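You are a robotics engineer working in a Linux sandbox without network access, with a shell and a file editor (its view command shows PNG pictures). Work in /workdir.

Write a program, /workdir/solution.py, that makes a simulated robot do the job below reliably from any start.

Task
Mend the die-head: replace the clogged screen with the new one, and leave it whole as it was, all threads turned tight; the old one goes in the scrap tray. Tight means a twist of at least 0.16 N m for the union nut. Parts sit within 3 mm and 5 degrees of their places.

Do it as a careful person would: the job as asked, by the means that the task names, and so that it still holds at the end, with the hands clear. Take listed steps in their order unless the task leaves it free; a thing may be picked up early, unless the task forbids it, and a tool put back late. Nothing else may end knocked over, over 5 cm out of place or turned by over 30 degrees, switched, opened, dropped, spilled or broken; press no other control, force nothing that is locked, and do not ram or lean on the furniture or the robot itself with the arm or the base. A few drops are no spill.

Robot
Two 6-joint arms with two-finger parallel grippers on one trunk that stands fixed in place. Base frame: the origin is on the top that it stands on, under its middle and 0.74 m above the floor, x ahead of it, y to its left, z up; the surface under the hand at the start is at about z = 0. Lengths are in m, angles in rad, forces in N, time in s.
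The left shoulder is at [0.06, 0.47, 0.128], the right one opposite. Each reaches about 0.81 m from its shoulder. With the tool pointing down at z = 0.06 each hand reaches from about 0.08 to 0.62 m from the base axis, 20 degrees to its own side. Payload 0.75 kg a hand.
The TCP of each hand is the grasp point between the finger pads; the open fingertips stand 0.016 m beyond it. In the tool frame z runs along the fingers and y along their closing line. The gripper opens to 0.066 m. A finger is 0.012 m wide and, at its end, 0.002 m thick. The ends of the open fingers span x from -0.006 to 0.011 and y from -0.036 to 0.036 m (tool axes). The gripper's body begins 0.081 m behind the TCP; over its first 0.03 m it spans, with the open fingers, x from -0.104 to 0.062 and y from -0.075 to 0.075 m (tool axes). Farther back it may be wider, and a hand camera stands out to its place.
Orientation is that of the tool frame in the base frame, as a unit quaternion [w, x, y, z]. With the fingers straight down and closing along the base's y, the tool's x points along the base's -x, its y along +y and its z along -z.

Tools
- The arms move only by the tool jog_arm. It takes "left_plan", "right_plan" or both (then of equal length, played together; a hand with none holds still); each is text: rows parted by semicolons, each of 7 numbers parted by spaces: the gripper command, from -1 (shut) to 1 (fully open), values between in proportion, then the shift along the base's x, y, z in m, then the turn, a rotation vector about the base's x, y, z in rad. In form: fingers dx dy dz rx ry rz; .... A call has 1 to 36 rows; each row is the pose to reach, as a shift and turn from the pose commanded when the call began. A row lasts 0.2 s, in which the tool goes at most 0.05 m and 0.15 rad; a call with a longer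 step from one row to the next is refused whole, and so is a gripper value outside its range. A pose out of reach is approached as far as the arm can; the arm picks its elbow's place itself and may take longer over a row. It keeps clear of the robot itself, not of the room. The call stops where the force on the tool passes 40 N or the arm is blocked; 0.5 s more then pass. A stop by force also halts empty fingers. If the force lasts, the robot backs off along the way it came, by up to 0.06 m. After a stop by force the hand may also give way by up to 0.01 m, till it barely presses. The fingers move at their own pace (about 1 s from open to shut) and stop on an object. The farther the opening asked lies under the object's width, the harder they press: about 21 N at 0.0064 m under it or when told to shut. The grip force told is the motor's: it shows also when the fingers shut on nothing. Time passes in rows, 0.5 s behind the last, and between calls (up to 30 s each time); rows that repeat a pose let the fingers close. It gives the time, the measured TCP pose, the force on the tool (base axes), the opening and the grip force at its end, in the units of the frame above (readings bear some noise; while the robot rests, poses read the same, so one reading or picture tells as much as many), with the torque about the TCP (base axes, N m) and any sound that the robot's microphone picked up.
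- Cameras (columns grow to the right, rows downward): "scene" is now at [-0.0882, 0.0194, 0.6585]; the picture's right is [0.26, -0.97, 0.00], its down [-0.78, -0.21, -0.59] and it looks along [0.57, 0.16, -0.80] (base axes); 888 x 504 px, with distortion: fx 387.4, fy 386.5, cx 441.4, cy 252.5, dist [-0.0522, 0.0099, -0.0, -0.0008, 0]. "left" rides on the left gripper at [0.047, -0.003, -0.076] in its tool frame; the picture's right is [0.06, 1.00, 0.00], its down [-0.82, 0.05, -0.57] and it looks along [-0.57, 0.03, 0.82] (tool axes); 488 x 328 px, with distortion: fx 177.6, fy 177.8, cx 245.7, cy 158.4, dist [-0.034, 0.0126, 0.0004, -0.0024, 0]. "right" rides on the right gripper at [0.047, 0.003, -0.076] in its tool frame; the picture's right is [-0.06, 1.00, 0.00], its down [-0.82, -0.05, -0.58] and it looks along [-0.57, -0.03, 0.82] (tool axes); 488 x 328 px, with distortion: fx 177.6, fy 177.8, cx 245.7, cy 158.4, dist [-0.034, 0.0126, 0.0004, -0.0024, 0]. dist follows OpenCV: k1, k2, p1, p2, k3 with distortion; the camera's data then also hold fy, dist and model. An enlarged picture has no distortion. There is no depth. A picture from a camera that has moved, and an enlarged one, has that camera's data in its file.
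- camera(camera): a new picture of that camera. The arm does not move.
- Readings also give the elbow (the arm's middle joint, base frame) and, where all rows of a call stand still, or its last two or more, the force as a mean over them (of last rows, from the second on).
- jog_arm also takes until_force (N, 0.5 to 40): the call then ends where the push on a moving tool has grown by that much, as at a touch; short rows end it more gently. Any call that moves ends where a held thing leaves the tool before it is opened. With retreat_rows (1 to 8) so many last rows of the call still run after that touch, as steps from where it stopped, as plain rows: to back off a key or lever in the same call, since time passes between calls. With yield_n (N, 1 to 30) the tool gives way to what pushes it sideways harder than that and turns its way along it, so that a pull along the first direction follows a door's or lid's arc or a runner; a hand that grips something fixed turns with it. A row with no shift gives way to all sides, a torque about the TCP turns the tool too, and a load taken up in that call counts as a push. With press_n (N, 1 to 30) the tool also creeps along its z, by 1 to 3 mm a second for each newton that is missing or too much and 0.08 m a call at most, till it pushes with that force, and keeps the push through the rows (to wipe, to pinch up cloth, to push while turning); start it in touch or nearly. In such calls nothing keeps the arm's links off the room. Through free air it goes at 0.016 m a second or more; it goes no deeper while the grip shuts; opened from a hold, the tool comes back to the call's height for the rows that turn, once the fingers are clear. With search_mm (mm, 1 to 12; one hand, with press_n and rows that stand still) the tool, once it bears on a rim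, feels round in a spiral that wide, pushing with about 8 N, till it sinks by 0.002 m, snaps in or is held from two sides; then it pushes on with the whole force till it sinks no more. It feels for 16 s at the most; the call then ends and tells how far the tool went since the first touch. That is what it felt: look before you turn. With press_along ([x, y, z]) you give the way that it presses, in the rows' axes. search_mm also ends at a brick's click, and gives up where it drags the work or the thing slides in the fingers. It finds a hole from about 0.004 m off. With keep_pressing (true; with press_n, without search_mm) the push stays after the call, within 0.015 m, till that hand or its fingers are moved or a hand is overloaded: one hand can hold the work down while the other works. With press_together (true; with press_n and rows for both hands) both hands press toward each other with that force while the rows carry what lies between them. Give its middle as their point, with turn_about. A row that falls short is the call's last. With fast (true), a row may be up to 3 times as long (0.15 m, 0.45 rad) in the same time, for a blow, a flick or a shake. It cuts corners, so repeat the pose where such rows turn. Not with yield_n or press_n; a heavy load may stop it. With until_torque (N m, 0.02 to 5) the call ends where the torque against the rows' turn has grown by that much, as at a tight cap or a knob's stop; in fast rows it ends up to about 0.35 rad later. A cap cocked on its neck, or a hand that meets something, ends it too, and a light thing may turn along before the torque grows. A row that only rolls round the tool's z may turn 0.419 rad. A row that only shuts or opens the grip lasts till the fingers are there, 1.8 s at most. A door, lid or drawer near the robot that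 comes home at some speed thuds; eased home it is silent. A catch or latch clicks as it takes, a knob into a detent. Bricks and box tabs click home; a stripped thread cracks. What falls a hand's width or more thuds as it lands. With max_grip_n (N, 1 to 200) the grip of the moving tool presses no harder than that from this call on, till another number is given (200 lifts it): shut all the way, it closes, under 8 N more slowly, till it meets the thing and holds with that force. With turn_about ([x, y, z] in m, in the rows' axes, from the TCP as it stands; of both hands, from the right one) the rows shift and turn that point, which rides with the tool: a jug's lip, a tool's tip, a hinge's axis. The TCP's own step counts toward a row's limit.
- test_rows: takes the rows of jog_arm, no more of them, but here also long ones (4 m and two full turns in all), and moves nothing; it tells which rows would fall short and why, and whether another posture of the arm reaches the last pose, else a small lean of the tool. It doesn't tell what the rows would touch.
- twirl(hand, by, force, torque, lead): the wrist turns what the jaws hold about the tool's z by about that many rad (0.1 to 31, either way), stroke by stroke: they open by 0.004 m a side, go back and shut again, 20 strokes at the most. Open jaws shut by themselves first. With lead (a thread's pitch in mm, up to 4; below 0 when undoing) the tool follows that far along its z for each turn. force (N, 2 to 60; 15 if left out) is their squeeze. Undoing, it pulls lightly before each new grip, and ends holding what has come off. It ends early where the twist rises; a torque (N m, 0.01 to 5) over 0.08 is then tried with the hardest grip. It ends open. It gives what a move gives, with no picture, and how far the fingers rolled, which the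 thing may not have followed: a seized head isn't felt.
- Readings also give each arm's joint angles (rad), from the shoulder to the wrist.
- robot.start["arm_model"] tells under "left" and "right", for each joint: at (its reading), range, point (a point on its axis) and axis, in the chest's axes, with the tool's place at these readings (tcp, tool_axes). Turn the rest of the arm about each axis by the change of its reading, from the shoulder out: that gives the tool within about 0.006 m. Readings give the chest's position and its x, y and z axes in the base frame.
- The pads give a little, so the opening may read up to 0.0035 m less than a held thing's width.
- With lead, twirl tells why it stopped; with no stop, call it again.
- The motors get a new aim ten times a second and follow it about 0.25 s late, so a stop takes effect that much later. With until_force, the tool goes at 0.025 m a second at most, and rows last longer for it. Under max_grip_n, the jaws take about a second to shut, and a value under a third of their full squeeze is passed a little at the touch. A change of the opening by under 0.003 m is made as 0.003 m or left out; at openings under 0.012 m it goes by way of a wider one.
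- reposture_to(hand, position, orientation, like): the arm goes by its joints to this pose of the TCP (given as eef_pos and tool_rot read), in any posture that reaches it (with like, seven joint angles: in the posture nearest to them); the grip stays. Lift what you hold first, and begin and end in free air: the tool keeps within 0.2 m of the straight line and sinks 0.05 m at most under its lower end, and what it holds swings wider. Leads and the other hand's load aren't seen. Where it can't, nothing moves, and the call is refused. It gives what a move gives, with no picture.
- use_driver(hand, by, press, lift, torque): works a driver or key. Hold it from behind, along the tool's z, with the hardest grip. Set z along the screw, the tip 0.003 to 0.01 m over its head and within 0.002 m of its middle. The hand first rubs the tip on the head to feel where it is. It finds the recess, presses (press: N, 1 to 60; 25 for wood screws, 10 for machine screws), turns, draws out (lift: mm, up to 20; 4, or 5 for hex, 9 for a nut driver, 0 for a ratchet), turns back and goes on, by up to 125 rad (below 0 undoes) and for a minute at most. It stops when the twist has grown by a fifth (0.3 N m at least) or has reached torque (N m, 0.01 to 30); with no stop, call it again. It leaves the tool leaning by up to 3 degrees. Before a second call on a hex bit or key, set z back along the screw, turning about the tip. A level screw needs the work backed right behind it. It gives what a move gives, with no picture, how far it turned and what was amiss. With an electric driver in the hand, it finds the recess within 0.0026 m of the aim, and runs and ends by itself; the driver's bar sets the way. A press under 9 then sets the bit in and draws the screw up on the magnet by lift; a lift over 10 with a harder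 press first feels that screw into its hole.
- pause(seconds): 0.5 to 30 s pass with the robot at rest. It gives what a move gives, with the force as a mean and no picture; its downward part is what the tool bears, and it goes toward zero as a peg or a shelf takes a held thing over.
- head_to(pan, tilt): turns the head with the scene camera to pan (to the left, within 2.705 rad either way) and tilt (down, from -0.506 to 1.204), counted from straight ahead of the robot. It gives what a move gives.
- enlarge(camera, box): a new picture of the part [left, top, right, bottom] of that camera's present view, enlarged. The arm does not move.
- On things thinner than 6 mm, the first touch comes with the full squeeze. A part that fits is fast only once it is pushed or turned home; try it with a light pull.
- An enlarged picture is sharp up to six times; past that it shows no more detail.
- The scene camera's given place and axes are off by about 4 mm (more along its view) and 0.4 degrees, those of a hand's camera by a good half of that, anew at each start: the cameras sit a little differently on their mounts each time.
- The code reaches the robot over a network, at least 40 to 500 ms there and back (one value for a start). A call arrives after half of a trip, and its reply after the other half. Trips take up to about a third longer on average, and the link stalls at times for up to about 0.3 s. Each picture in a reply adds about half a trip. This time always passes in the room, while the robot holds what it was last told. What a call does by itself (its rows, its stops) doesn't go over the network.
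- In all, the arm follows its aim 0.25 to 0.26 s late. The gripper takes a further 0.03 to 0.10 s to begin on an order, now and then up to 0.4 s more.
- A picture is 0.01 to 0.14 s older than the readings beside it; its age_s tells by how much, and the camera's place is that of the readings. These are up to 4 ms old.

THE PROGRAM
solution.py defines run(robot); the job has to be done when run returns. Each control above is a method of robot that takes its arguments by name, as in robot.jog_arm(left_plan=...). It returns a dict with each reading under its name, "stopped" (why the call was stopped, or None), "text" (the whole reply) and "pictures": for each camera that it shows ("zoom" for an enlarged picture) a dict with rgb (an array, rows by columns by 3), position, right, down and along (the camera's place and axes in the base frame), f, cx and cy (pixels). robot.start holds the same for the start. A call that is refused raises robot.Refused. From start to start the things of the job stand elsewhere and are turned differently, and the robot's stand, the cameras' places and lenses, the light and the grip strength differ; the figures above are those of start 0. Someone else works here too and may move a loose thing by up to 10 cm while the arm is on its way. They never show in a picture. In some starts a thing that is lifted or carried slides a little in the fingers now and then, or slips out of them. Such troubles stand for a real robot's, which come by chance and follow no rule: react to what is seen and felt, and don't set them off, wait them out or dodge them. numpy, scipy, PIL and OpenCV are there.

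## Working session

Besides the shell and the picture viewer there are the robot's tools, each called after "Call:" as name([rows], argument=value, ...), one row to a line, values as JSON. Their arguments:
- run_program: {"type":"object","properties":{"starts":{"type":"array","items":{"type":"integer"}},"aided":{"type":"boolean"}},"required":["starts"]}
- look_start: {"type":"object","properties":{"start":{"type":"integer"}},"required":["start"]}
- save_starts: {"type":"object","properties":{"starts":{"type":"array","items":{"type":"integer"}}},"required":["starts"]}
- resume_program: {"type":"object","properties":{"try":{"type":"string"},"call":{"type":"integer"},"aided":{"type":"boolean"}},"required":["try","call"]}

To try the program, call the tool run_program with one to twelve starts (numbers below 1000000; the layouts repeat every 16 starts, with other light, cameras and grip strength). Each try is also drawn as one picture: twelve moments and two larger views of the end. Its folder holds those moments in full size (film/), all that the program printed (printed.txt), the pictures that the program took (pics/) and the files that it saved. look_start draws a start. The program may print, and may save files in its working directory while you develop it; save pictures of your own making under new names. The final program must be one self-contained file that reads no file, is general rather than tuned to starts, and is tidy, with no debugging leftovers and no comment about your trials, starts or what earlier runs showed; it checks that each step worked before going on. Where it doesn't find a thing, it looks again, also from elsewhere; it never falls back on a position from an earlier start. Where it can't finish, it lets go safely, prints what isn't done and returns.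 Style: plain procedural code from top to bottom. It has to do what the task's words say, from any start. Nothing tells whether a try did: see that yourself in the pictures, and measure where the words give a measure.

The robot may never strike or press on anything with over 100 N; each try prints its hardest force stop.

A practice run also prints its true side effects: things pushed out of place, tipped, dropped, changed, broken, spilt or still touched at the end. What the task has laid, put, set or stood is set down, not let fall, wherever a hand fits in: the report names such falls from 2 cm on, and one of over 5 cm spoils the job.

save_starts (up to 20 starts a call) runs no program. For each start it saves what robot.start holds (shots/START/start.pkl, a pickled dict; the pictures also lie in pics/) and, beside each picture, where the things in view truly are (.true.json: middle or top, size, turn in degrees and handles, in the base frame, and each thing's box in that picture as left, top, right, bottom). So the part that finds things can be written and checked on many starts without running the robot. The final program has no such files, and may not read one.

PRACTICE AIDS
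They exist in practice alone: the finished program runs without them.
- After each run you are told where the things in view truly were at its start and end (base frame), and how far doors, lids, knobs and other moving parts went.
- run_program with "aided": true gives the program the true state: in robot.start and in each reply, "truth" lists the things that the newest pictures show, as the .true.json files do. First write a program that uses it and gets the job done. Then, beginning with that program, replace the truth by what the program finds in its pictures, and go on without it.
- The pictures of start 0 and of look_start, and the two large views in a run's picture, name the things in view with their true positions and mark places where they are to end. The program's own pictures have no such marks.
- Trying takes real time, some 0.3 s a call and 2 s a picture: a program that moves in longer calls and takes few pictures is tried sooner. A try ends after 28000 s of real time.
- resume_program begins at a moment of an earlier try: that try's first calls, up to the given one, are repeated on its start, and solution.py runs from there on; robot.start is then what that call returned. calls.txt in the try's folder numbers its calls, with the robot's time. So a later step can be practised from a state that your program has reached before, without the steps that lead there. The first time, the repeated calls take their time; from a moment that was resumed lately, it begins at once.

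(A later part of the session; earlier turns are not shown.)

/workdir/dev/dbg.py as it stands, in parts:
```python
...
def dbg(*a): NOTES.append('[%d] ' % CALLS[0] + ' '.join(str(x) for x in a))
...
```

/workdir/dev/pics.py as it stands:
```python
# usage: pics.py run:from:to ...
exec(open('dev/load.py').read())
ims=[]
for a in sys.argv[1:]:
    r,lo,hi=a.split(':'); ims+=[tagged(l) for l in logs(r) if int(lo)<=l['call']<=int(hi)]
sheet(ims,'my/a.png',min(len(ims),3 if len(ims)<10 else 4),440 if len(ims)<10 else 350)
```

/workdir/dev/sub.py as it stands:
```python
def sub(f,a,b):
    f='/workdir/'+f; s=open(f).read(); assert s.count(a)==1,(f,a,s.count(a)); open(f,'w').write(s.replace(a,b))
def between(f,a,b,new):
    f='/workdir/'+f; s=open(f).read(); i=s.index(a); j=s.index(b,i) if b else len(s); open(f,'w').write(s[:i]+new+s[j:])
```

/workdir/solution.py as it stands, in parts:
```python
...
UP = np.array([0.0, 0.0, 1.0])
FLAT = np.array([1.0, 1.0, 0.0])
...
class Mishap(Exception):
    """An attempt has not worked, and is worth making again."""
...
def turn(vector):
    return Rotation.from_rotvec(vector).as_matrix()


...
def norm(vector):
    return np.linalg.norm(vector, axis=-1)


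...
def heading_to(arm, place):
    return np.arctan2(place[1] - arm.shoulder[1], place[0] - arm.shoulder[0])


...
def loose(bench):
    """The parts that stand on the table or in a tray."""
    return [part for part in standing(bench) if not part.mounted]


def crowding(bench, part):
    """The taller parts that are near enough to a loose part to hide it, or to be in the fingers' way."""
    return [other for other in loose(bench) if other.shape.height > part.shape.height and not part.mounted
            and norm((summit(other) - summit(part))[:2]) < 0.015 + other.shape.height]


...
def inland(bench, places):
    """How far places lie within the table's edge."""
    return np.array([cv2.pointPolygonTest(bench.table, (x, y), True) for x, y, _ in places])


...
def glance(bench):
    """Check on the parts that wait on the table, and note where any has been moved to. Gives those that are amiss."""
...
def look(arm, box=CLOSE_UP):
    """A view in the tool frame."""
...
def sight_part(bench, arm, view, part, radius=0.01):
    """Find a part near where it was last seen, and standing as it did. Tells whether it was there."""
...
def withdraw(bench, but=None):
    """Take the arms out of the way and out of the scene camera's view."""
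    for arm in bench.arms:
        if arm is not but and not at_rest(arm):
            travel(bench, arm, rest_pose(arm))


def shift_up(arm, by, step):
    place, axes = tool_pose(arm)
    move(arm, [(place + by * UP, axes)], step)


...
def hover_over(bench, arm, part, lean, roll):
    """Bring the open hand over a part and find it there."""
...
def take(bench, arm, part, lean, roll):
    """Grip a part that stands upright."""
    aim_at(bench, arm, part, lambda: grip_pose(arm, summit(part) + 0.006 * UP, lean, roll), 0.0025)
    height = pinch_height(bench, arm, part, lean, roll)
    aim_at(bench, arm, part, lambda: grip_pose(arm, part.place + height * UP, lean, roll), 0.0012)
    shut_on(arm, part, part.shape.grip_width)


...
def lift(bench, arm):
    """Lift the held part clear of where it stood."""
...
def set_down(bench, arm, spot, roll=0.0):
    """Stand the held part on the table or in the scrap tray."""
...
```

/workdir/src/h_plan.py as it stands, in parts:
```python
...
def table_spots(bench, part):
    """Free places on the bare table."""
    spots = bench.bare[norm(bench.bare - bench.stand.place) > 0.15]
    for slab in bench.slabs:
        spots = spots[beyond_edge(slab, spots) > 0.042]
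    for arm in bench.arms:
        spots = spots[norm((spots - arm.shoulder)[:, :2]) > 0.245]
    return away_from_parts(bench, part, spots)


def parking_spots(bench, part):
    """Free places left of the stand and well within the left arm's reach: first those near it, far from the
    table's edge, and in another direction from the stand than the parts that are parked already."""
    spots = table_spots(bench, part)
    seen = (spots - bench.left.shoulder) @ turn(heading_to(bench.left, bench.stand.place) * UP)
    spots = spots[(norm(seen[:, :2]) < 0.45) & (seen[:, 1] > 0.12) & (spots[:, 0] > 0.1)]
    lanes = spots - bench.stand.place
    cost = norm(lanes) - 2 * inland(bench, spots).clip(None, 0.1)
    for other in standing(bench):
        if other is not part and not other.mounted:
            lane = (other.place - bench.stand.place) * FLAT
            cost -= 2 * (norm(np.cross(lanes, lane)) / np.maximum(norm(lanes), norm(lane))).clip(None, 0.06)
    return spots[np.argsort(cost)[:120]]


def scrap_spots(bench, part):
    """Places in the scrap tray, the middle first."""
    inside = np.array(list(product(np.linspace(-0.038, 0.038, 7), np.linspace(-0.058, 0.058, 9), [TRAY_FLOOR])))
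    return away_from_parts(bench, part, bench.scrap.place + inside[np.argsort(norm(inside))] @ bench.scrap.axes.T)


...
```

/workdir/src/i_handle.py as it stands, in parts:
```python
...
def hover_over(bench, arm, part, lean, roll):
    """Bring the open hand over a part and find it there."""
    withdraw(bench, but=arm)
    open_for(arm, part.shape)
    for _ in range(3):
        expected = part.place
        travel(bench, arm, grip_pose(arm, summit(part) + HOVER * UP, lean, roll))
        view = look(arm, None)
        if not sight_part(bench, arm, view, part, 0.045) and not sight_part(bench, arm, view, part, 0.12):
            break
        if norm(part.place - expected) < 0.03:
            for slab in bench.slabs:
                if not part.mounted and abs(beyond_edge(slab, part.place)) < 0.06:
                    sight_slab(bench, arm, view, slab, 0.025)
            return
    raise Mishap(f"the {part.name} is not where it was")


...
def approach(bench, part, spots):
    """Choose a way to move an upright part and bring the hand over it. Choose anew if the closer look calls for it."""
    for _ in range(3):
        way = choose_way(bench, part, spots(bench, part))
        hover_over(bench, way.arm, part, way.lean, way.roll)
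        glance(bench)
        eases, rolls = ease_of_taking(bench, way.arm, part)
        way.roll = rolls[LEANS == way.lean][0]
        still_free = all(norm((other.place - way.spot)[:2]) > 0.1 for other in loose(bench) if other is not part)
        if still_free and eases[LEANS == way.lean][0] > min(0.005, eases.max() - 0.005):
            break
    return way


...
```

```bash
cd /workdir && python - <<'E'
exec(open('dev/sub.py').read())
sub('src/h_plan.py','> 0.245]','> 0.22]')
between('src/h_plan.py','def parking_spots','def scrap_spots','''def parking_spots(bench, part):
    """Free places for the left arm, if possible left of the stand and well within reach. First come those near the
    stand, far from the table's edge and the arm's base, and in another direction than the parts parked already."""
    spots = table_spots(bench, part)
    seen = (spots - bench.left.shoulder) * FLAT @ turn(heading_to(bench.left, bench.stand.place) * UP)
    handy = (norm(seen) < 0.45) & (seen[:, 1] > 0.12) & (spots[:, 0] > 0.1)
    chosen = handy if handy.any() else norm(seen) < 0.58
    spots, lanes = spots[chosen], spots[chosen] - bench.stand.place
    cost = norm(lanes) - 2 * inland(bench, spots).clip(None, 0.1) - 2 * norm(seen[chosen]).clip(None, 0.25)
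    for other in loose(bench):
        if other is not part:
            lane = (other.place - bench.stand.place) * FLAT
            cost -= 2 * (norm(np.cross(lanes, lane)) / np.maximum(norm(lanes), norm(lane))).clip(None, 0.06)
    return spots[np.argsort(cost)[:120]]


''')
E
python dev/final.py; python dev/t23.py | sed -n '6p;8p;14p'
cat >> dev/dbg.py <<'E'
# mimic "someone": put a part elsewhere with the robot, then forget about it. (before step, part, anchor part or None, offset)
SHIFTS = []
true_step = dev_step
def dev_step(bench, words, tries):
    for s in list(SHIFTS):
        if s[0] == words and not tries:
            SHIFTS.remove(s); part = getattr(bench, s[1]); home = part.place; spot = s[2](bench) * FLAT
            dbg('SHIFT', part.name, home * 1000, spot * 1000); bench.current = part
            arm = bench.left; hover_over(bench, arm, part, 0, 0); take(bench, arm, part, 0, 0); lift(bench, arm)
            try: set_down(bench, arm, spot)
            except Mishap as m: dbg('(shift)', m); shift_up(arm, .06, .01)
            withdraw(bench); part.place = home; bench.current = None
    true_step(bench, words, tries)
def toward(a, b, d): return a + (b - a) * FLAT / norm((b - a) * FLAT) * d
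E
dev/build.sh; cat >> solution.py <<'E'
SHIFTS.append(('scrap_old_screen', 'nut', lambda b: toward(b.new.place, b.left.shoulder, .053)))
SHIFTS.append(('put_together', 'plate', lambda b: toward(b.left.shoulder, b.plate.place, max(.15, norm((b.plate.place - b.left.shoulder)[:2]) - .1))))
E
```

```text
unused: set()
1741 lines; long: []
 5: ne>[49 -3]e6 ne>[43 10]e15 ne[51 42]e38 un[40 46]e36 st[49 57]e36 br[30 55]e38 left 6 cl[56 6]e29  | 0 
 7: ne>[39 8]e25 ne[51 48]e28 un[40 52]e40 st[28 54]e40 br[46 63]e40 left 29 cl[40 9]e32  | 0 
13: ne[22 19]e28 un[25 31]e40 st[30 45]e40 br[27 57]e40 left 5 cl[18 6]e40  | 0 
```

Call:
run_program(starts=[114,122,127], aided=true)

```text
start 114: the program ran to its end; ended at 860 s after 626 calls; force stops 0; side effects: none; picture: runs/044_start114/film.png
truly, at the start (base frame, m): die head stand middle [0.44, 0.249, 0.02], turned 49.0 degrees; new screen middle [0.438, -0.222, 0.015], turned 7.0 degrees; strand die middle [0.44, 0.249, 0.083], turned 49.0 degrees; union nut middle [0.44, 0.249, 0.053], turned 49.0 degrees; scrap tray top [0.477, 0.007, 0.004], turned -131.0 degrees; spares tray middle [0.489, -0.246, 0.006], turned 96.0 degrees; die head leaflet middle [0.191, 0.109, 0.133], turned 93.0 degrees
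truly, at the end (base frame, m): die head stand middle [0.44, 0.249, 0.02], turned 49.0 degrees; strand die middle [0.439, 0.249, 0.083], turned 49.0 degrees; union nut middle [0.44, 0.249, 0.053], turned -108.0 degrees; clogged screen middle [0.456, 0.073, 0.015], turned 0.0 degrees; scrap tray top [0.477, 0.007, 0.004], turned -131.0 degrees; spares tray middle [0.489, -0.246, 0.006], turned 96.0 degrees
The new screen is in, the union nut is tight, and the clogged screen is in the scrap tray.
ENDED 626 t 859.1

start 122: the program ran to its end; ended at 878 s after 594 calls; force stops 0; side effects: none; picture: runs/044_start122/film.png
truly, at the start (base frame, m): die head stand middle [0.416, 0.205, 0.02], turned 113.0 degrees; new screen middle [0.417, -0.283, 0.015], turned 3.0 degrees; strand die middle [0.416, 0.205, 0.083], turned 113.0 degrees; union nut middle [0.416, 0.205, 0.053], turned 113.0 degrees; scrap tray top [0.528, -0.019, 0.004], turned 68.0 degrees; die head leaflet middle [0.158, -0.061, 0.133], turned 90.0 degrees; scrap tray middle [0.528, -0.019, 0.006], turned 68.0 degrees; spares tray middle [0.471, -0.306, 0.006], turned 99.0 degrees
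truly, at the end (base frame, m): die head stand middle [0.416, 0.205, 0.02], turned 113.0 degrees; strand die middle [0.415, 0.206, 0.083], turned 115.0 degrees; union nut middle [0.416, 0.205, 0.053], turned -40.0 degrees; clogged screen middle [0.488, 0.039, 0.015], turned 105.0 degrees; scrap tray top [0.528, -0.019, 0.004], turned 68.0 degrees; spares tray middle [0.471, -0.306, 0.006], turned 99.0 degrees
The new screen is in, the union nut is tight, and the clogged screen is in the scrap tray.
ENDED 594 t 877.1

start 127: the program ran to its end; ended at 1004 s after 599 calls; force stops 0; side effects: none; picture: runs/044_start127/film.png
truly, at the start (base frame, m): die head stand middle [0.484, 0.22, 0.02], turned 87.0 degrees; new screen middle [0.422, -0.235, 0.015], turned -39.0 degrees; strand die middle [0.484, 0.22, 0.083], turned 87.0 degrees; union nut middle [0.484, 0.22, 0.053], turned 87.0 degrees; scrap tray top [0.485, -0.002, 0.004], turned -125.0 degrees; die head leaflet middle [0.187, -0.004, 0.133], turned 92.0 degrees; scrap tray middle [0.485, -0.002, 0.006], turned -125.0 degrees; spares tray middle [0.483, -0.286, 0.006], turned 82.0 degrees
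truly, at the end (base frame, m): die head stand middle [0.484, 0.22, 0.02], turned 87.0 degrees; strand die middle [0.484, 0.221, 0.083], turned 88.0 degrees; union nut middle [0.484, 0.22, 0.053], turned 118.0 degrees; clogged screen middle [0.437, 0.033, 0.015], turned 69.0 degrees; scrap tray top [0.485, -0.002, 0.004], turned -125.0 degrees; spares tray middle [0.483, -0.287, 0.006], turned 82.0 degrees
The new screen is in, the union nut is tight, and the clogged screen is in the scrap tray.
ENDED 599 t 1002.9
```

```bash
cd /workdir; for r in 114 122; do echo == $r; sed -n '/SHIFT union/,$p' runs/044_start$r/notes.txt | grep "SHIFT\| way \|0.125\|(shift)" | cut -c1-140; done
```

```text
== 114
[246] SHIFT union nut [370.6 429.9   0. ] [437.5 408.3   0. ]
[267] way clogged screen left 0.5 -0.6000000000000001 [464.1  85.8   4. ] ease 25 True
[274] spot union nut [370.6 429.9   0. ] 0.125 [434.9 408.2   4. ] 0.55
[295] SHIFT breaker plate [295.6 565.7  -0. ] [202.9 528.1   0. ]
[322] way union nut left 0.0 0.0 [340. 460.   0.] ease 40 True
[328] spot breaker plate [295.6 565.7  -0. ] 0.125 [199.6 535.    4. ] 0.7
[347] way new screen left 0.0 0.0 [444.6 245.7  34. ] ease 40 True
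[375] way breaker plate left 0.0 0.0 [439.5 252.5  50. ] ease 21 True
[426] way strand die left 0.0 0.0 [439.6 252.2  66. ] ease 40 True
[461] way union nut left 0.0 0.0 [439.3 252.2  30. ] ease 40 True
[626] spot clogged screen [478.2  13.    0. ] 0.125 [457.7  77.9   4. ] 0.73
== 122
[238] SHIFT union nut [370.6 400.6   0. ] [425.4 355.4   0. ]
[260] way clogged screen left 0.30000000000000004 0.0 [480.4  34.    4. ] ease 34 True
[264] spot new screen [476.  339.5   0. ] 0.125 [467.8 328.8   4. ] 0.42
[267] spot union nut [370.6 400.6   0. ] 0.125 [417.5 343.5   4. ] 0.74
[288] SHIFT breaker plate [295.1 535.1   0. ] [204.6 510.    0. ]
[311] way union nut left 0.0 0.0 [370. 400.   0.] ease 40 True
[317] spot breaker plate [295.1 535.1   0. ] 0.125 [200.7 500.    4. ] 0.67
[335] way new screen left 0.0 0.0 [413.4 202.3  34. ] ease 38 True
[377] way breaker plate left 0.0 0.0 [415.3 205.9  50. ] ease 11 True
[412] way strand die left 0.0 0.0 [415.4 205.5  66. ] ease 40 True
[438] way union nut left 0.0 0.0 [415.4 205.2  30. ] ease 40 True
[594] spot clogged screen [519.6 -23.3   0. ] 0.125 [481.   34.8   4. ] 0.67
```

```bash
cd /workdir && python - <<'E'
exec(open('dev/sub.py').read())
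sub('src/i_handle.py','''        view = look(arm, None)
        if not sight_part(bench, arm, view, part, 0.045) and not sight_part(bench, arm, view, part, 0.12):
            break
''','''        glance(bench)
        view = look(arm, None)
        if not sight_part(bench, arm, view, part, 0.045) and not sight_part(bench, arm, view, part, 0.12):
            break
        if crowding(bench, part):
            raise Mishap(f"another part stands too near the {part.name}")
''')
sub('src/i_handle.py','''        glance(bench)
        eases, rolls''','''        eases, rolls''')
sub('src/i_handle.py','min(0.005, eases.max() - 0.005)','min(0.005, way.ease - 0.005)')
E
python dev/final.py; dev/build.sh; echo "SLIP.update(carry=.22, axis=.08, seed=7, most=5)" >> solution.py
```

```text
unused: set()
1743 lines; long: []
```

Call:
run_program(starts=[131,125,117,115,121,119], aided=true)

```text
start 131: the program ran to its end; ended at 1188 s after 715 calls; force stops 1, the hardest at 42 N; side effects: none; picture: runs/045_start131/film.png
truly, at the start (base frame, m): die head stand middle [0.537, 0.226, 0.02], turned 112.0 degrees; strand die middle [0.537, 0.226, 0.083], turned 112.0 degrees; union nut middle [0.537, 0.226, 0.053], turned 112.0 degrees; scrap tray top [0.568, 0.01, 0.004], turned -74.0 degrees; die head leaflet middle [0.201, 0.08, 0.133], turned 82.0 degrees; scrap tray middle [0.568, 0.01, 0.006], turned -74.0 degrees; spares tray middle [0.548, -0.233, 0.006], turned 96.0 degrees
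truly, at the end (base frame, m): die head stand middle [0.537, 0.226, 0.02], turned 112.0 degrees; strand die middle [0.537, 0.225, 0.083], turned 114.0 degrees; union nut middle [0.537, 0.226, 0.053], turned 130.0 degrees; clogged screen middle [0.599, 0.06, 0.015], turned 68.0 degrees; scrap tray top [0.568, 0.01, 0.004], turned -74.0 degrees; spares tray middle [0.548, -0.233, 0.006], turned 96.0 degrees
Mishap: injected new screen
Mishap: stopped in row 3 (left hand): the force on the tool passed its limit at 42 N (the readings are from after the stop); the commanded pose is now the measured one
Mishap: injected new screen
Mishap: injected new screen
Mishap: injected union nut
The new screen is in, the union nut is tight, and the clogged screen is in the scrap tray.
ENDED 715 t 1187.3

start 125: the program ran to its end; ended at 717 s after 499 calls; force stops 0; side effects: none; picture: runs/045_start125/film.png
truly, at the start (base frame, m): die head stand middle [0.067, 0.247, 0.02], turned 90.0 degrees; new screen middle [0.062, -0.144, 0.015], turned -104.0 degrees; strand die middle [0.067, 0.247, 0.083], turned 90.0 degrees; union nut middle [0.067, 0.247, 0.053], turned 90.0 degrees; scrap tray top [0.183, 0.058, 0.004], turned -92.0 degrees
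truly, at the end (base frame, m): die head stand middle [0.067, 0.248, 0.02], turned 90.0 degrees; strand die middle [0.067, 0.248, 0.083], turned 88.0 degrees; union nut middle [0.067, 0.248, 0.053], turned -63.0 degrees; clogged screen middle [0.182, 0.061, 0.015], turned 105.0 degrees; scrap tray top [0.183, 0.058, 0.004], turned -92.0 degrees
Mishap: injected strand die
The new screen is in, the union nut is tight, and the clogged screen is in the scrap tray.
ENDED 499 t 716.7

start 117: the program ran to its end; ended at 904 s after 548 calls; force stops 0; side effects: none; picture: runs/045_start117/film.png
truly, at the start (base frame, m): die head stand middle [0.566, 0.267, 0.02], turned 119.0 degrees; new screen middle [0.535, -0.197, 0.015], turned 68.0 degrees; strand die middle [0.566, 0.267, 0.083], turned 119.0 degrees; union nut middle [0.566, 0.267, 0.053], turned 119.0 degrees; scrap tray top [0.541, 0.013, 0.004], turned 115.0 degrees; die head leaflet middle [0.215, 0.103, 0.133], turned 99.0 degrees; scrap tray middle [0.541, 0.013, 0.006], turned 115.0 degrees; spares tray middle [0.488, -0.257, 0.006], turned 110.0 degrees
truly, at the end (base frame, m): die head stand middle [0.566, 0.267, 0.02], turned 119.0 degrees; strand die middle [0.566, 0.267, 0.083], turned 128.0 degrees; union nut middle [0.566, 0.267, 0.053], turned 134.0 degrees; clogged screen middle [0.541, 0.054, 0.015], turned 100.0 degrees; scrap tray top [0.541, 0.013, 0.004], turned 115.0 degrees; spares tray middle [0.488, -0.257, 0.006], turned 110.0 degrees
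Mishap: injected new screen
Mishap: injected union nut
The new screen is in, the union nut is tight, and the clogged screen is in the scrap tray.
ENDED 548 t 903.1

start 115: the program ran to its end; ended at 1038 s after 665 calls; force stops 0; side effects: none; picture: runs/045_start115/film.png
truly, at the start (base frame, m): die head stand middle [0.537, 0.226, 0.02], turned 112.0 degrees; new screen middle [0.627, -0.277, 0.015], turned -18.0 degrees; strand die middle [0.537, 0.226, 0.083], turned 112.0 degrees; union nut middle [0.537, 0.226, 0.053], turned 112.0 degrees; scrap tray top [0.568, 0.01, 0.004], turned -74.0 degrees; die head leaflet middle [0.201, 0.08, 0.133], turned 82.0 degrees; scrap tray middle [0.568, 0.01, 0.006], turned -74.0 degrees; spares tray middle [0.548, -0.233, 0.006], turned 96.0 degrees
truly, at the end (base frame, m): die head stand middle [0.537, 0.226, 0.02], turned 112.0 degrees; strand die middle [0.536, 0.226, 0.083], turned 109.0 degrees; union nut middle [0.537, 0.226, 0.053], turned -44.0 degrees; clogged screen middle [0.573, 0.056, 0.015], turned 79.0 degrees; scrap tray top [0.568, 0.01, 0.004], turned -74.0 degrees; spares tray middle [0.548, -0.233, 0.006], turned 96.0 degrees
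Mishap: injected new screen
Mishap: injected breaker plate
Mishap: injected clogged screen
Mishap: injected new screen
Mishap: injected new screen
The new screen is in, the union nut is tight, and the clogged screen is in the scrap tray.
ENDED 665 t 1037.1

start 121: the program ran to its end; ended at 769 s after 531 calls; force stops 0; side effects: none; picture: runs/045_start121/film.png
truly, at the start (base frame, m): die head stand middle [0.422, 0.257, 0.02], turned 86.0 degrees; new screen middle [0.512, -0.3, 0.015], turned -87.0 degrees; strand die middle [0.422, 0.257, 0.083], turned 86.0 degrees; union nut middle [0.422, 0.257, 0.053], turned 86.0 degrees; scrap tray top [0.496, 0.015, 0.004], turned 159.0 degrees; die head leaflet middle [0.208, 0.015, 0.133], turned 89.0 degrees; scrap tray middle [0.496, 0.015, 0.006], turned 159.0 degrees; spares tray middle [0.535, -0.273, 0.006], turned 81.0 degrees
truly, at the end (base frame, m): die head stand middle [0.422, 0.257, 0.02], turned 86.0 degrees; strand die middle [0.423, 0.256, 0.083], turned 87.0 degrees; union nut middle [0.422, 0.257, 0.053], turned 113.0 degrees; clogged screen middle [0.477, 0.053, 0.015], turned 71.0 degrees; scrap tray top [0.496, 0.015, 0.004], turned 159.0 degrees; spares tray middle [0.535, -0.273, 0.006], turned 81.0 degrees
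Mishap: injected clogged screen
The new screen is in, the union nut is tight, and the clogged screen is in the scrap tray.
ENDED 531 t 769.0

start 119: the program ran to its end; ended at 1097 s after 322 calls; force stops 0; side effects: none; picture: runs/045_start119/film.png
truly, at the start (base frame, m): die head stand middle [0.464, 0.301, 0.02], turned 119.0 degrees; new screen middle [0.557, -0.224, 0.015], turned -93.0 degrees; strand die middle [0.464, 0.301, 0.083], turned 119.0 degrees; union nut middle [0.464, 0.301, 0.053], turned 119.0 degrees; scrap tray top [0.45, 0.043, 0.004], turned 87.0 degrees; die head leaflet middle [0.208, 0.106, 0.133], turned 86.0 degrees; scrap tray middle [0.45, 0.043, 0.006], turned 87.0 degrees; spares tray middle [0.494, -0.171, 0.006], turned 71.0 degrees
truly, at the end (base frame, m): die head stand middle [0.464, 0.301, 0.02], turned 119.0 degrees; new screen middle [0.427, 0.467, 0.011], turned -10.0 degrees; strand die middle [0.464, 0.301, 0.083], turned 119.0 degrees; union nut middle [0.464, 0.301, 0.053], turned 119.0 degrees; scrap tray top [0.45, 0.043, 0.004], turned 87.0 degrees
Mishap: injected new screen
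Mishap: the union nut is not where it was
Stopped, because the strand die cannot be found. Not done: Take off the union nut, the strand die and the breaker plate. Put the clogged screen in the scrap tray. Put on the new screen, the breaker plate, the strand die and the union nut. Tighten the union nut. Take the hands away and see that the clogged screen lies in the scrap tray.
ENDED 322 t 1097.1
```

```bash
cd /workdir; grep -B14 -A34 "MISHAP the union nut is not" runs/045_start119/notes.txt | cut -c1-165; echo; grep -B16 "MISHAP stopped" runs/045_start131/notes.txt | cut -c1-165
```

```text
[81]   held [ 5.5  0.2 20.7] [-16.9  -0. ] 0.68 0.0369
[81] travel left [429.2 459.9  47.5] bow 0.08 top 75 room 20 edge 80
[83]   held [ 5.5  0.2 20.7] [-16.7  -0.2] 0.71 0.0369
[84]   down -2.9 [430.6 459.6   3.9] [0.9, -0.6, 2.7]
[85]   down -3.1 [430.1 459.9   0.7] [0.5, -0.4, 3.6]
[86]   down -0.3 [430.6 460.1   0.5] [0.6, -1.0, 7.5]
[90] no part new screen 0.0
[91]   part new screen [433.  456.6   0. ] [-0.  0.] rise 1.1 [-13.6 -10.4  -0. ] 0.36
[91]     truth [('new screen', [0.427, 0.467, 0.011], -10.0, 0)]
[92] ===== take_apart 0 t 159.9
[93] travel left [475.7 310.9 135. ] bow -0.06 top 138 room 24 edge 0
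[95] spot new screen [433.  456.6   0. ] 0.025 [429.9 477.2   4. ] 0.75
[96] no slab die-head 0.5053763440860215
[96] no slab die-head 0.5265691219863071
[96] MISHAP the union nut is not where it was
[96]     truth [('union nut', [0.464, 0.301, 0.053], 119.0, 0)]
[96] ===== take_apart 1 t 164.5
[99] travel left [308.3 546.7 220. ] bow 0.00 top 218 room 25 edge 0
[103] scene die-head [467.4 310.1   4.8] 0.84
[103] scene scrap tray [453.2  50.1  -2.3] 1.0
[103] scene spares tray [ 498.3 -166.8   -6.1] 1.0
[104] spot new screen [433.  456.6   0. ] 0.025 [429.9 477.2   4. ] 0.74
[105] travel left [432.8 327.4 215.6] bow 0.00 top 216 room 25 edge 0
[107] no slab die-head 0.16948215332898228
[107] rummage union nut [426.7 267.5  12. ] (array([461.6, 284. ,  43.3]), array([-88., -47.,   2.])) 0.23
[107] rummage union nut [525.7 234.5   0. ] (array([493.9, 247.5,  19.9]), array([ 81., -30.,  50.])) 0.39
[107] rummage union nut [437.7 388.5   0. ] (array([387.7, 394.5,  27.1]), array([100.,   1.,  -4.])) 0.29
[107] rummage union nut [476.2 256.5  12. ] (array([500.3, 232.7,  67.2]), array([-38.,  79., -48.])) 0.33
[107] rummage union nut [471.7 312.5  30. ] None 0.0
[107] rummage union nut [471.7 312.5  48. ] None 0.0
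[107] rummage union nut [471.7 312.5  66. ] None 0.0
[107] rummage union nut [471.7 312.5  84. ] None 0.0
[107] rummage union nut [471.7 312.5 102. ] None 0.0
[108] travel left [508.5 244.1 115.9] bow 0.00 top 208 room 25 edge 0
[110] no slab die-head 0.1751733875274658
[110] rummage union nut [522.4 237.1   0. ] (array([477.3, 224.4,  26.5]), array([76., 60., 26.])) 0.14
[111] travel left [447.  279.  215.6] bow 0.00 top 208 room 25 edge 0
[113] no slab die-head 0.13186225641553648
[113] rummage union nut [498.2 256.5  12. ] (array([486.3, 254.8,  16.5]), array([-11.,   4.,  99.])) 0.46
[113] rummage union nut [432.2 262.   12. ] (array([459. , 221.3,  42.1]), array([-42.,  90.,  13.])) 0.26
[113] rummage union nut [542.2 212.5   0. ] (array([507.4, 187.7,  18.8]), array([69., 60., 41.])) 0.28
[113] rummage union nut [481.7 229.    0. ] (array([503.5, 223.7,  25. ]), array([-84.,  54.,  -5.])) 0.36
[113] rummage union nut [471.7 312.5  30. ] None 0.0
[113] rummage union nut [471.7 312.5  48. ] None 0.0
[113] rummage union nut [471.7 312.5  66. ] None 0.0
[113] rummage union nut [471.7 312.5  84. ] None 0.0
[113] rummage union nut [471.7 312.5 102. ] None 0.0
[114] travel left [457.3 228.4 215.6] bow 0.00 top 219 room 25 edge 0
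[116] no slab die-head 0.1074874678050002

[383]   aim [-0.2 -1.5  1. ]
[384]    settle [ 0.1 -1.4 -6.9]
[385]    settle [ 0.3 -1.3 -7.1]
[386]    settle [ 0.2 -1.1 -7.2]
[387]    settle [ 0.2 -1.1 -7.1]
[388]    settle [ 0.3 -1.1 -7.1]
[389]   part new screen [402.2 307.8   0. ] [-0.  0.] rise 13.1 [-1.1  0.   0. ] 0.27
[389]   aim [ 3.3  0.1 -7.7]
[390]    settle [ 3.1 -0.1 -7.5]
[391]    settle [ 3.3 -0.4 -7.3]
[392]    settle [ 3.2 -0.3 -7.4]
[393]    settle [ 3.  -0.  -7.6]
[394]    settle [ 3.  -0.1 -7.5]
[395]   part new screen [406.  302.6   0. ] [ 0. -0.] rise 13.5 [-1.1  0.   0. ] 0.32
[395]   aim [ 6.9 -5.4 -8. ]
[396] !! jog_arm stopped in row 3 (left hand): the force on the tool passed its limit at 42 N (the readings are from after the stop); the commanded pose is now the m
[396] MISHAP stopped in row 3 (left hand): the force on the tool passed its limit at 42 N (the readings are from after the stop); the commanded pose is now the measu
```

```bash
cd /workdir && grep -B48 "MISHAP stopped" runs/045_start131/notes.txt | head -33 | grep -v settle | cut -c1-165; python dev/pics.py 045_start119:83:96 045_start131:370:395
```

```text
[355]   down -3.5 [398.5 309.    1.8] [-0.4, 0.9, 2.3]
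[356]   down -3.0 [398.4 308.7  -0.7] [0.0, 0.7, 2.0]
[357]   down -3.0 [398.7 308.6  -3.7] [0.6, 0.2, 2.9]
[358]   down -0.4 [398.9 308.5  -4. ] [3.7, -3.1, 7.8]
[361]     truth [('new screen', [0.397, 0.307, 0.011], -42.0, 0)]
[363] travel left [384.1 315.6  89.6] bow 0.00 top 86 room 25 edge 0
[365] rummage new screen [386.3 314.9   0. ] (array([398.2, 307.6, -13.3]), array([ -4.,   0., 100.])) 0.78
[365] rummage new screen [462.3 273.1  12. ] (array([448.6, 297.2,  30.4]), array([ 31., -74.,  59.])) 0.12
[365] rummage new screen [298.9 231.3   0. ] (array([314. , 215.8,  18.7]), array([-99.,  12.,  -3.])) 0.2
[365] rummage new screen [298.9 208.5   0. ] (array([312. , 199.7,  17.3]), array([-99.,  12.,  -3.])) 0.3
[366] travel left [382.3 315.1  79.6] bow 0.00 top 85 room 25 edge 0
[368] rummage new screen [397.9 307.7   0. ] (array([397.8, 307.9, -12.5]), array([ -2.,  -0., 100.])) 0.69
[368]   part new screen [398.1 307.8 -13.1] [-0.9 -0.2] rise -10.1 [-0.1 -0.7 -0. ] 0.66
[368] way new screen left 0.1 0.0 [540.4 229.1  34. ] ease 38 True
[369] travel left [400.3 306.6  59.5] bow 0.00 top 71 room 25 edge 0
[371] spot clogged screen [599.5  59.9   4. ] 0.025 [602.3  64.5   4. ] 0.69
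[372] spot breaker plate [490.7 595.2  -0. ] 0.025 [484.7 595.4   4. ] 0.63
[373] spot strand die [296.4 490.    0. ] 0.025 [292.  488.7   4. ] 0.79
[374] spot union nut [415.5 490.4   0. ] 0.025 [409.7 489.6   4. ] 0.77
[375]   part new screen [396.8 307.8 -13.2] [-0.9 -0.3] rise -10.1 [-0.1 -0.7 -0. ] 0.71
[375]   slab die-head [541.5 227.7   0. ] rise 2.5 [-0.4 -0.7  0. ] 0.86
[377]   part new screen [402.3 307.2 -11. ] [-0.9 -0.2] rise 2.5 [-0.4 -0.7  0. ] 0.3
[377]   aim [ 6.1 -1.2  2.5]
[379]   part new screen [404.6 303.3 -10.9] [-0.9 -0.3] rise 2.5 [-0.4 -0.7  0. ] 0.35
[379]   aim [ 2.4 -4.8  0.1]
[381]   part new screen [399.6 307.5 -10.8] [-0.9 -0.3] rise 2.5 [-0.4 -0.7  0. ] 0.32
[381]   aim [-4.7  4.9  0. ]
[383]   part new screen [399.2 306.7   0. ] [-0. -0.] rise 12.4 [-1.2 -0.1  0. ] 0.33
[383]   aim [-0.2 -1.5  1. ]
```

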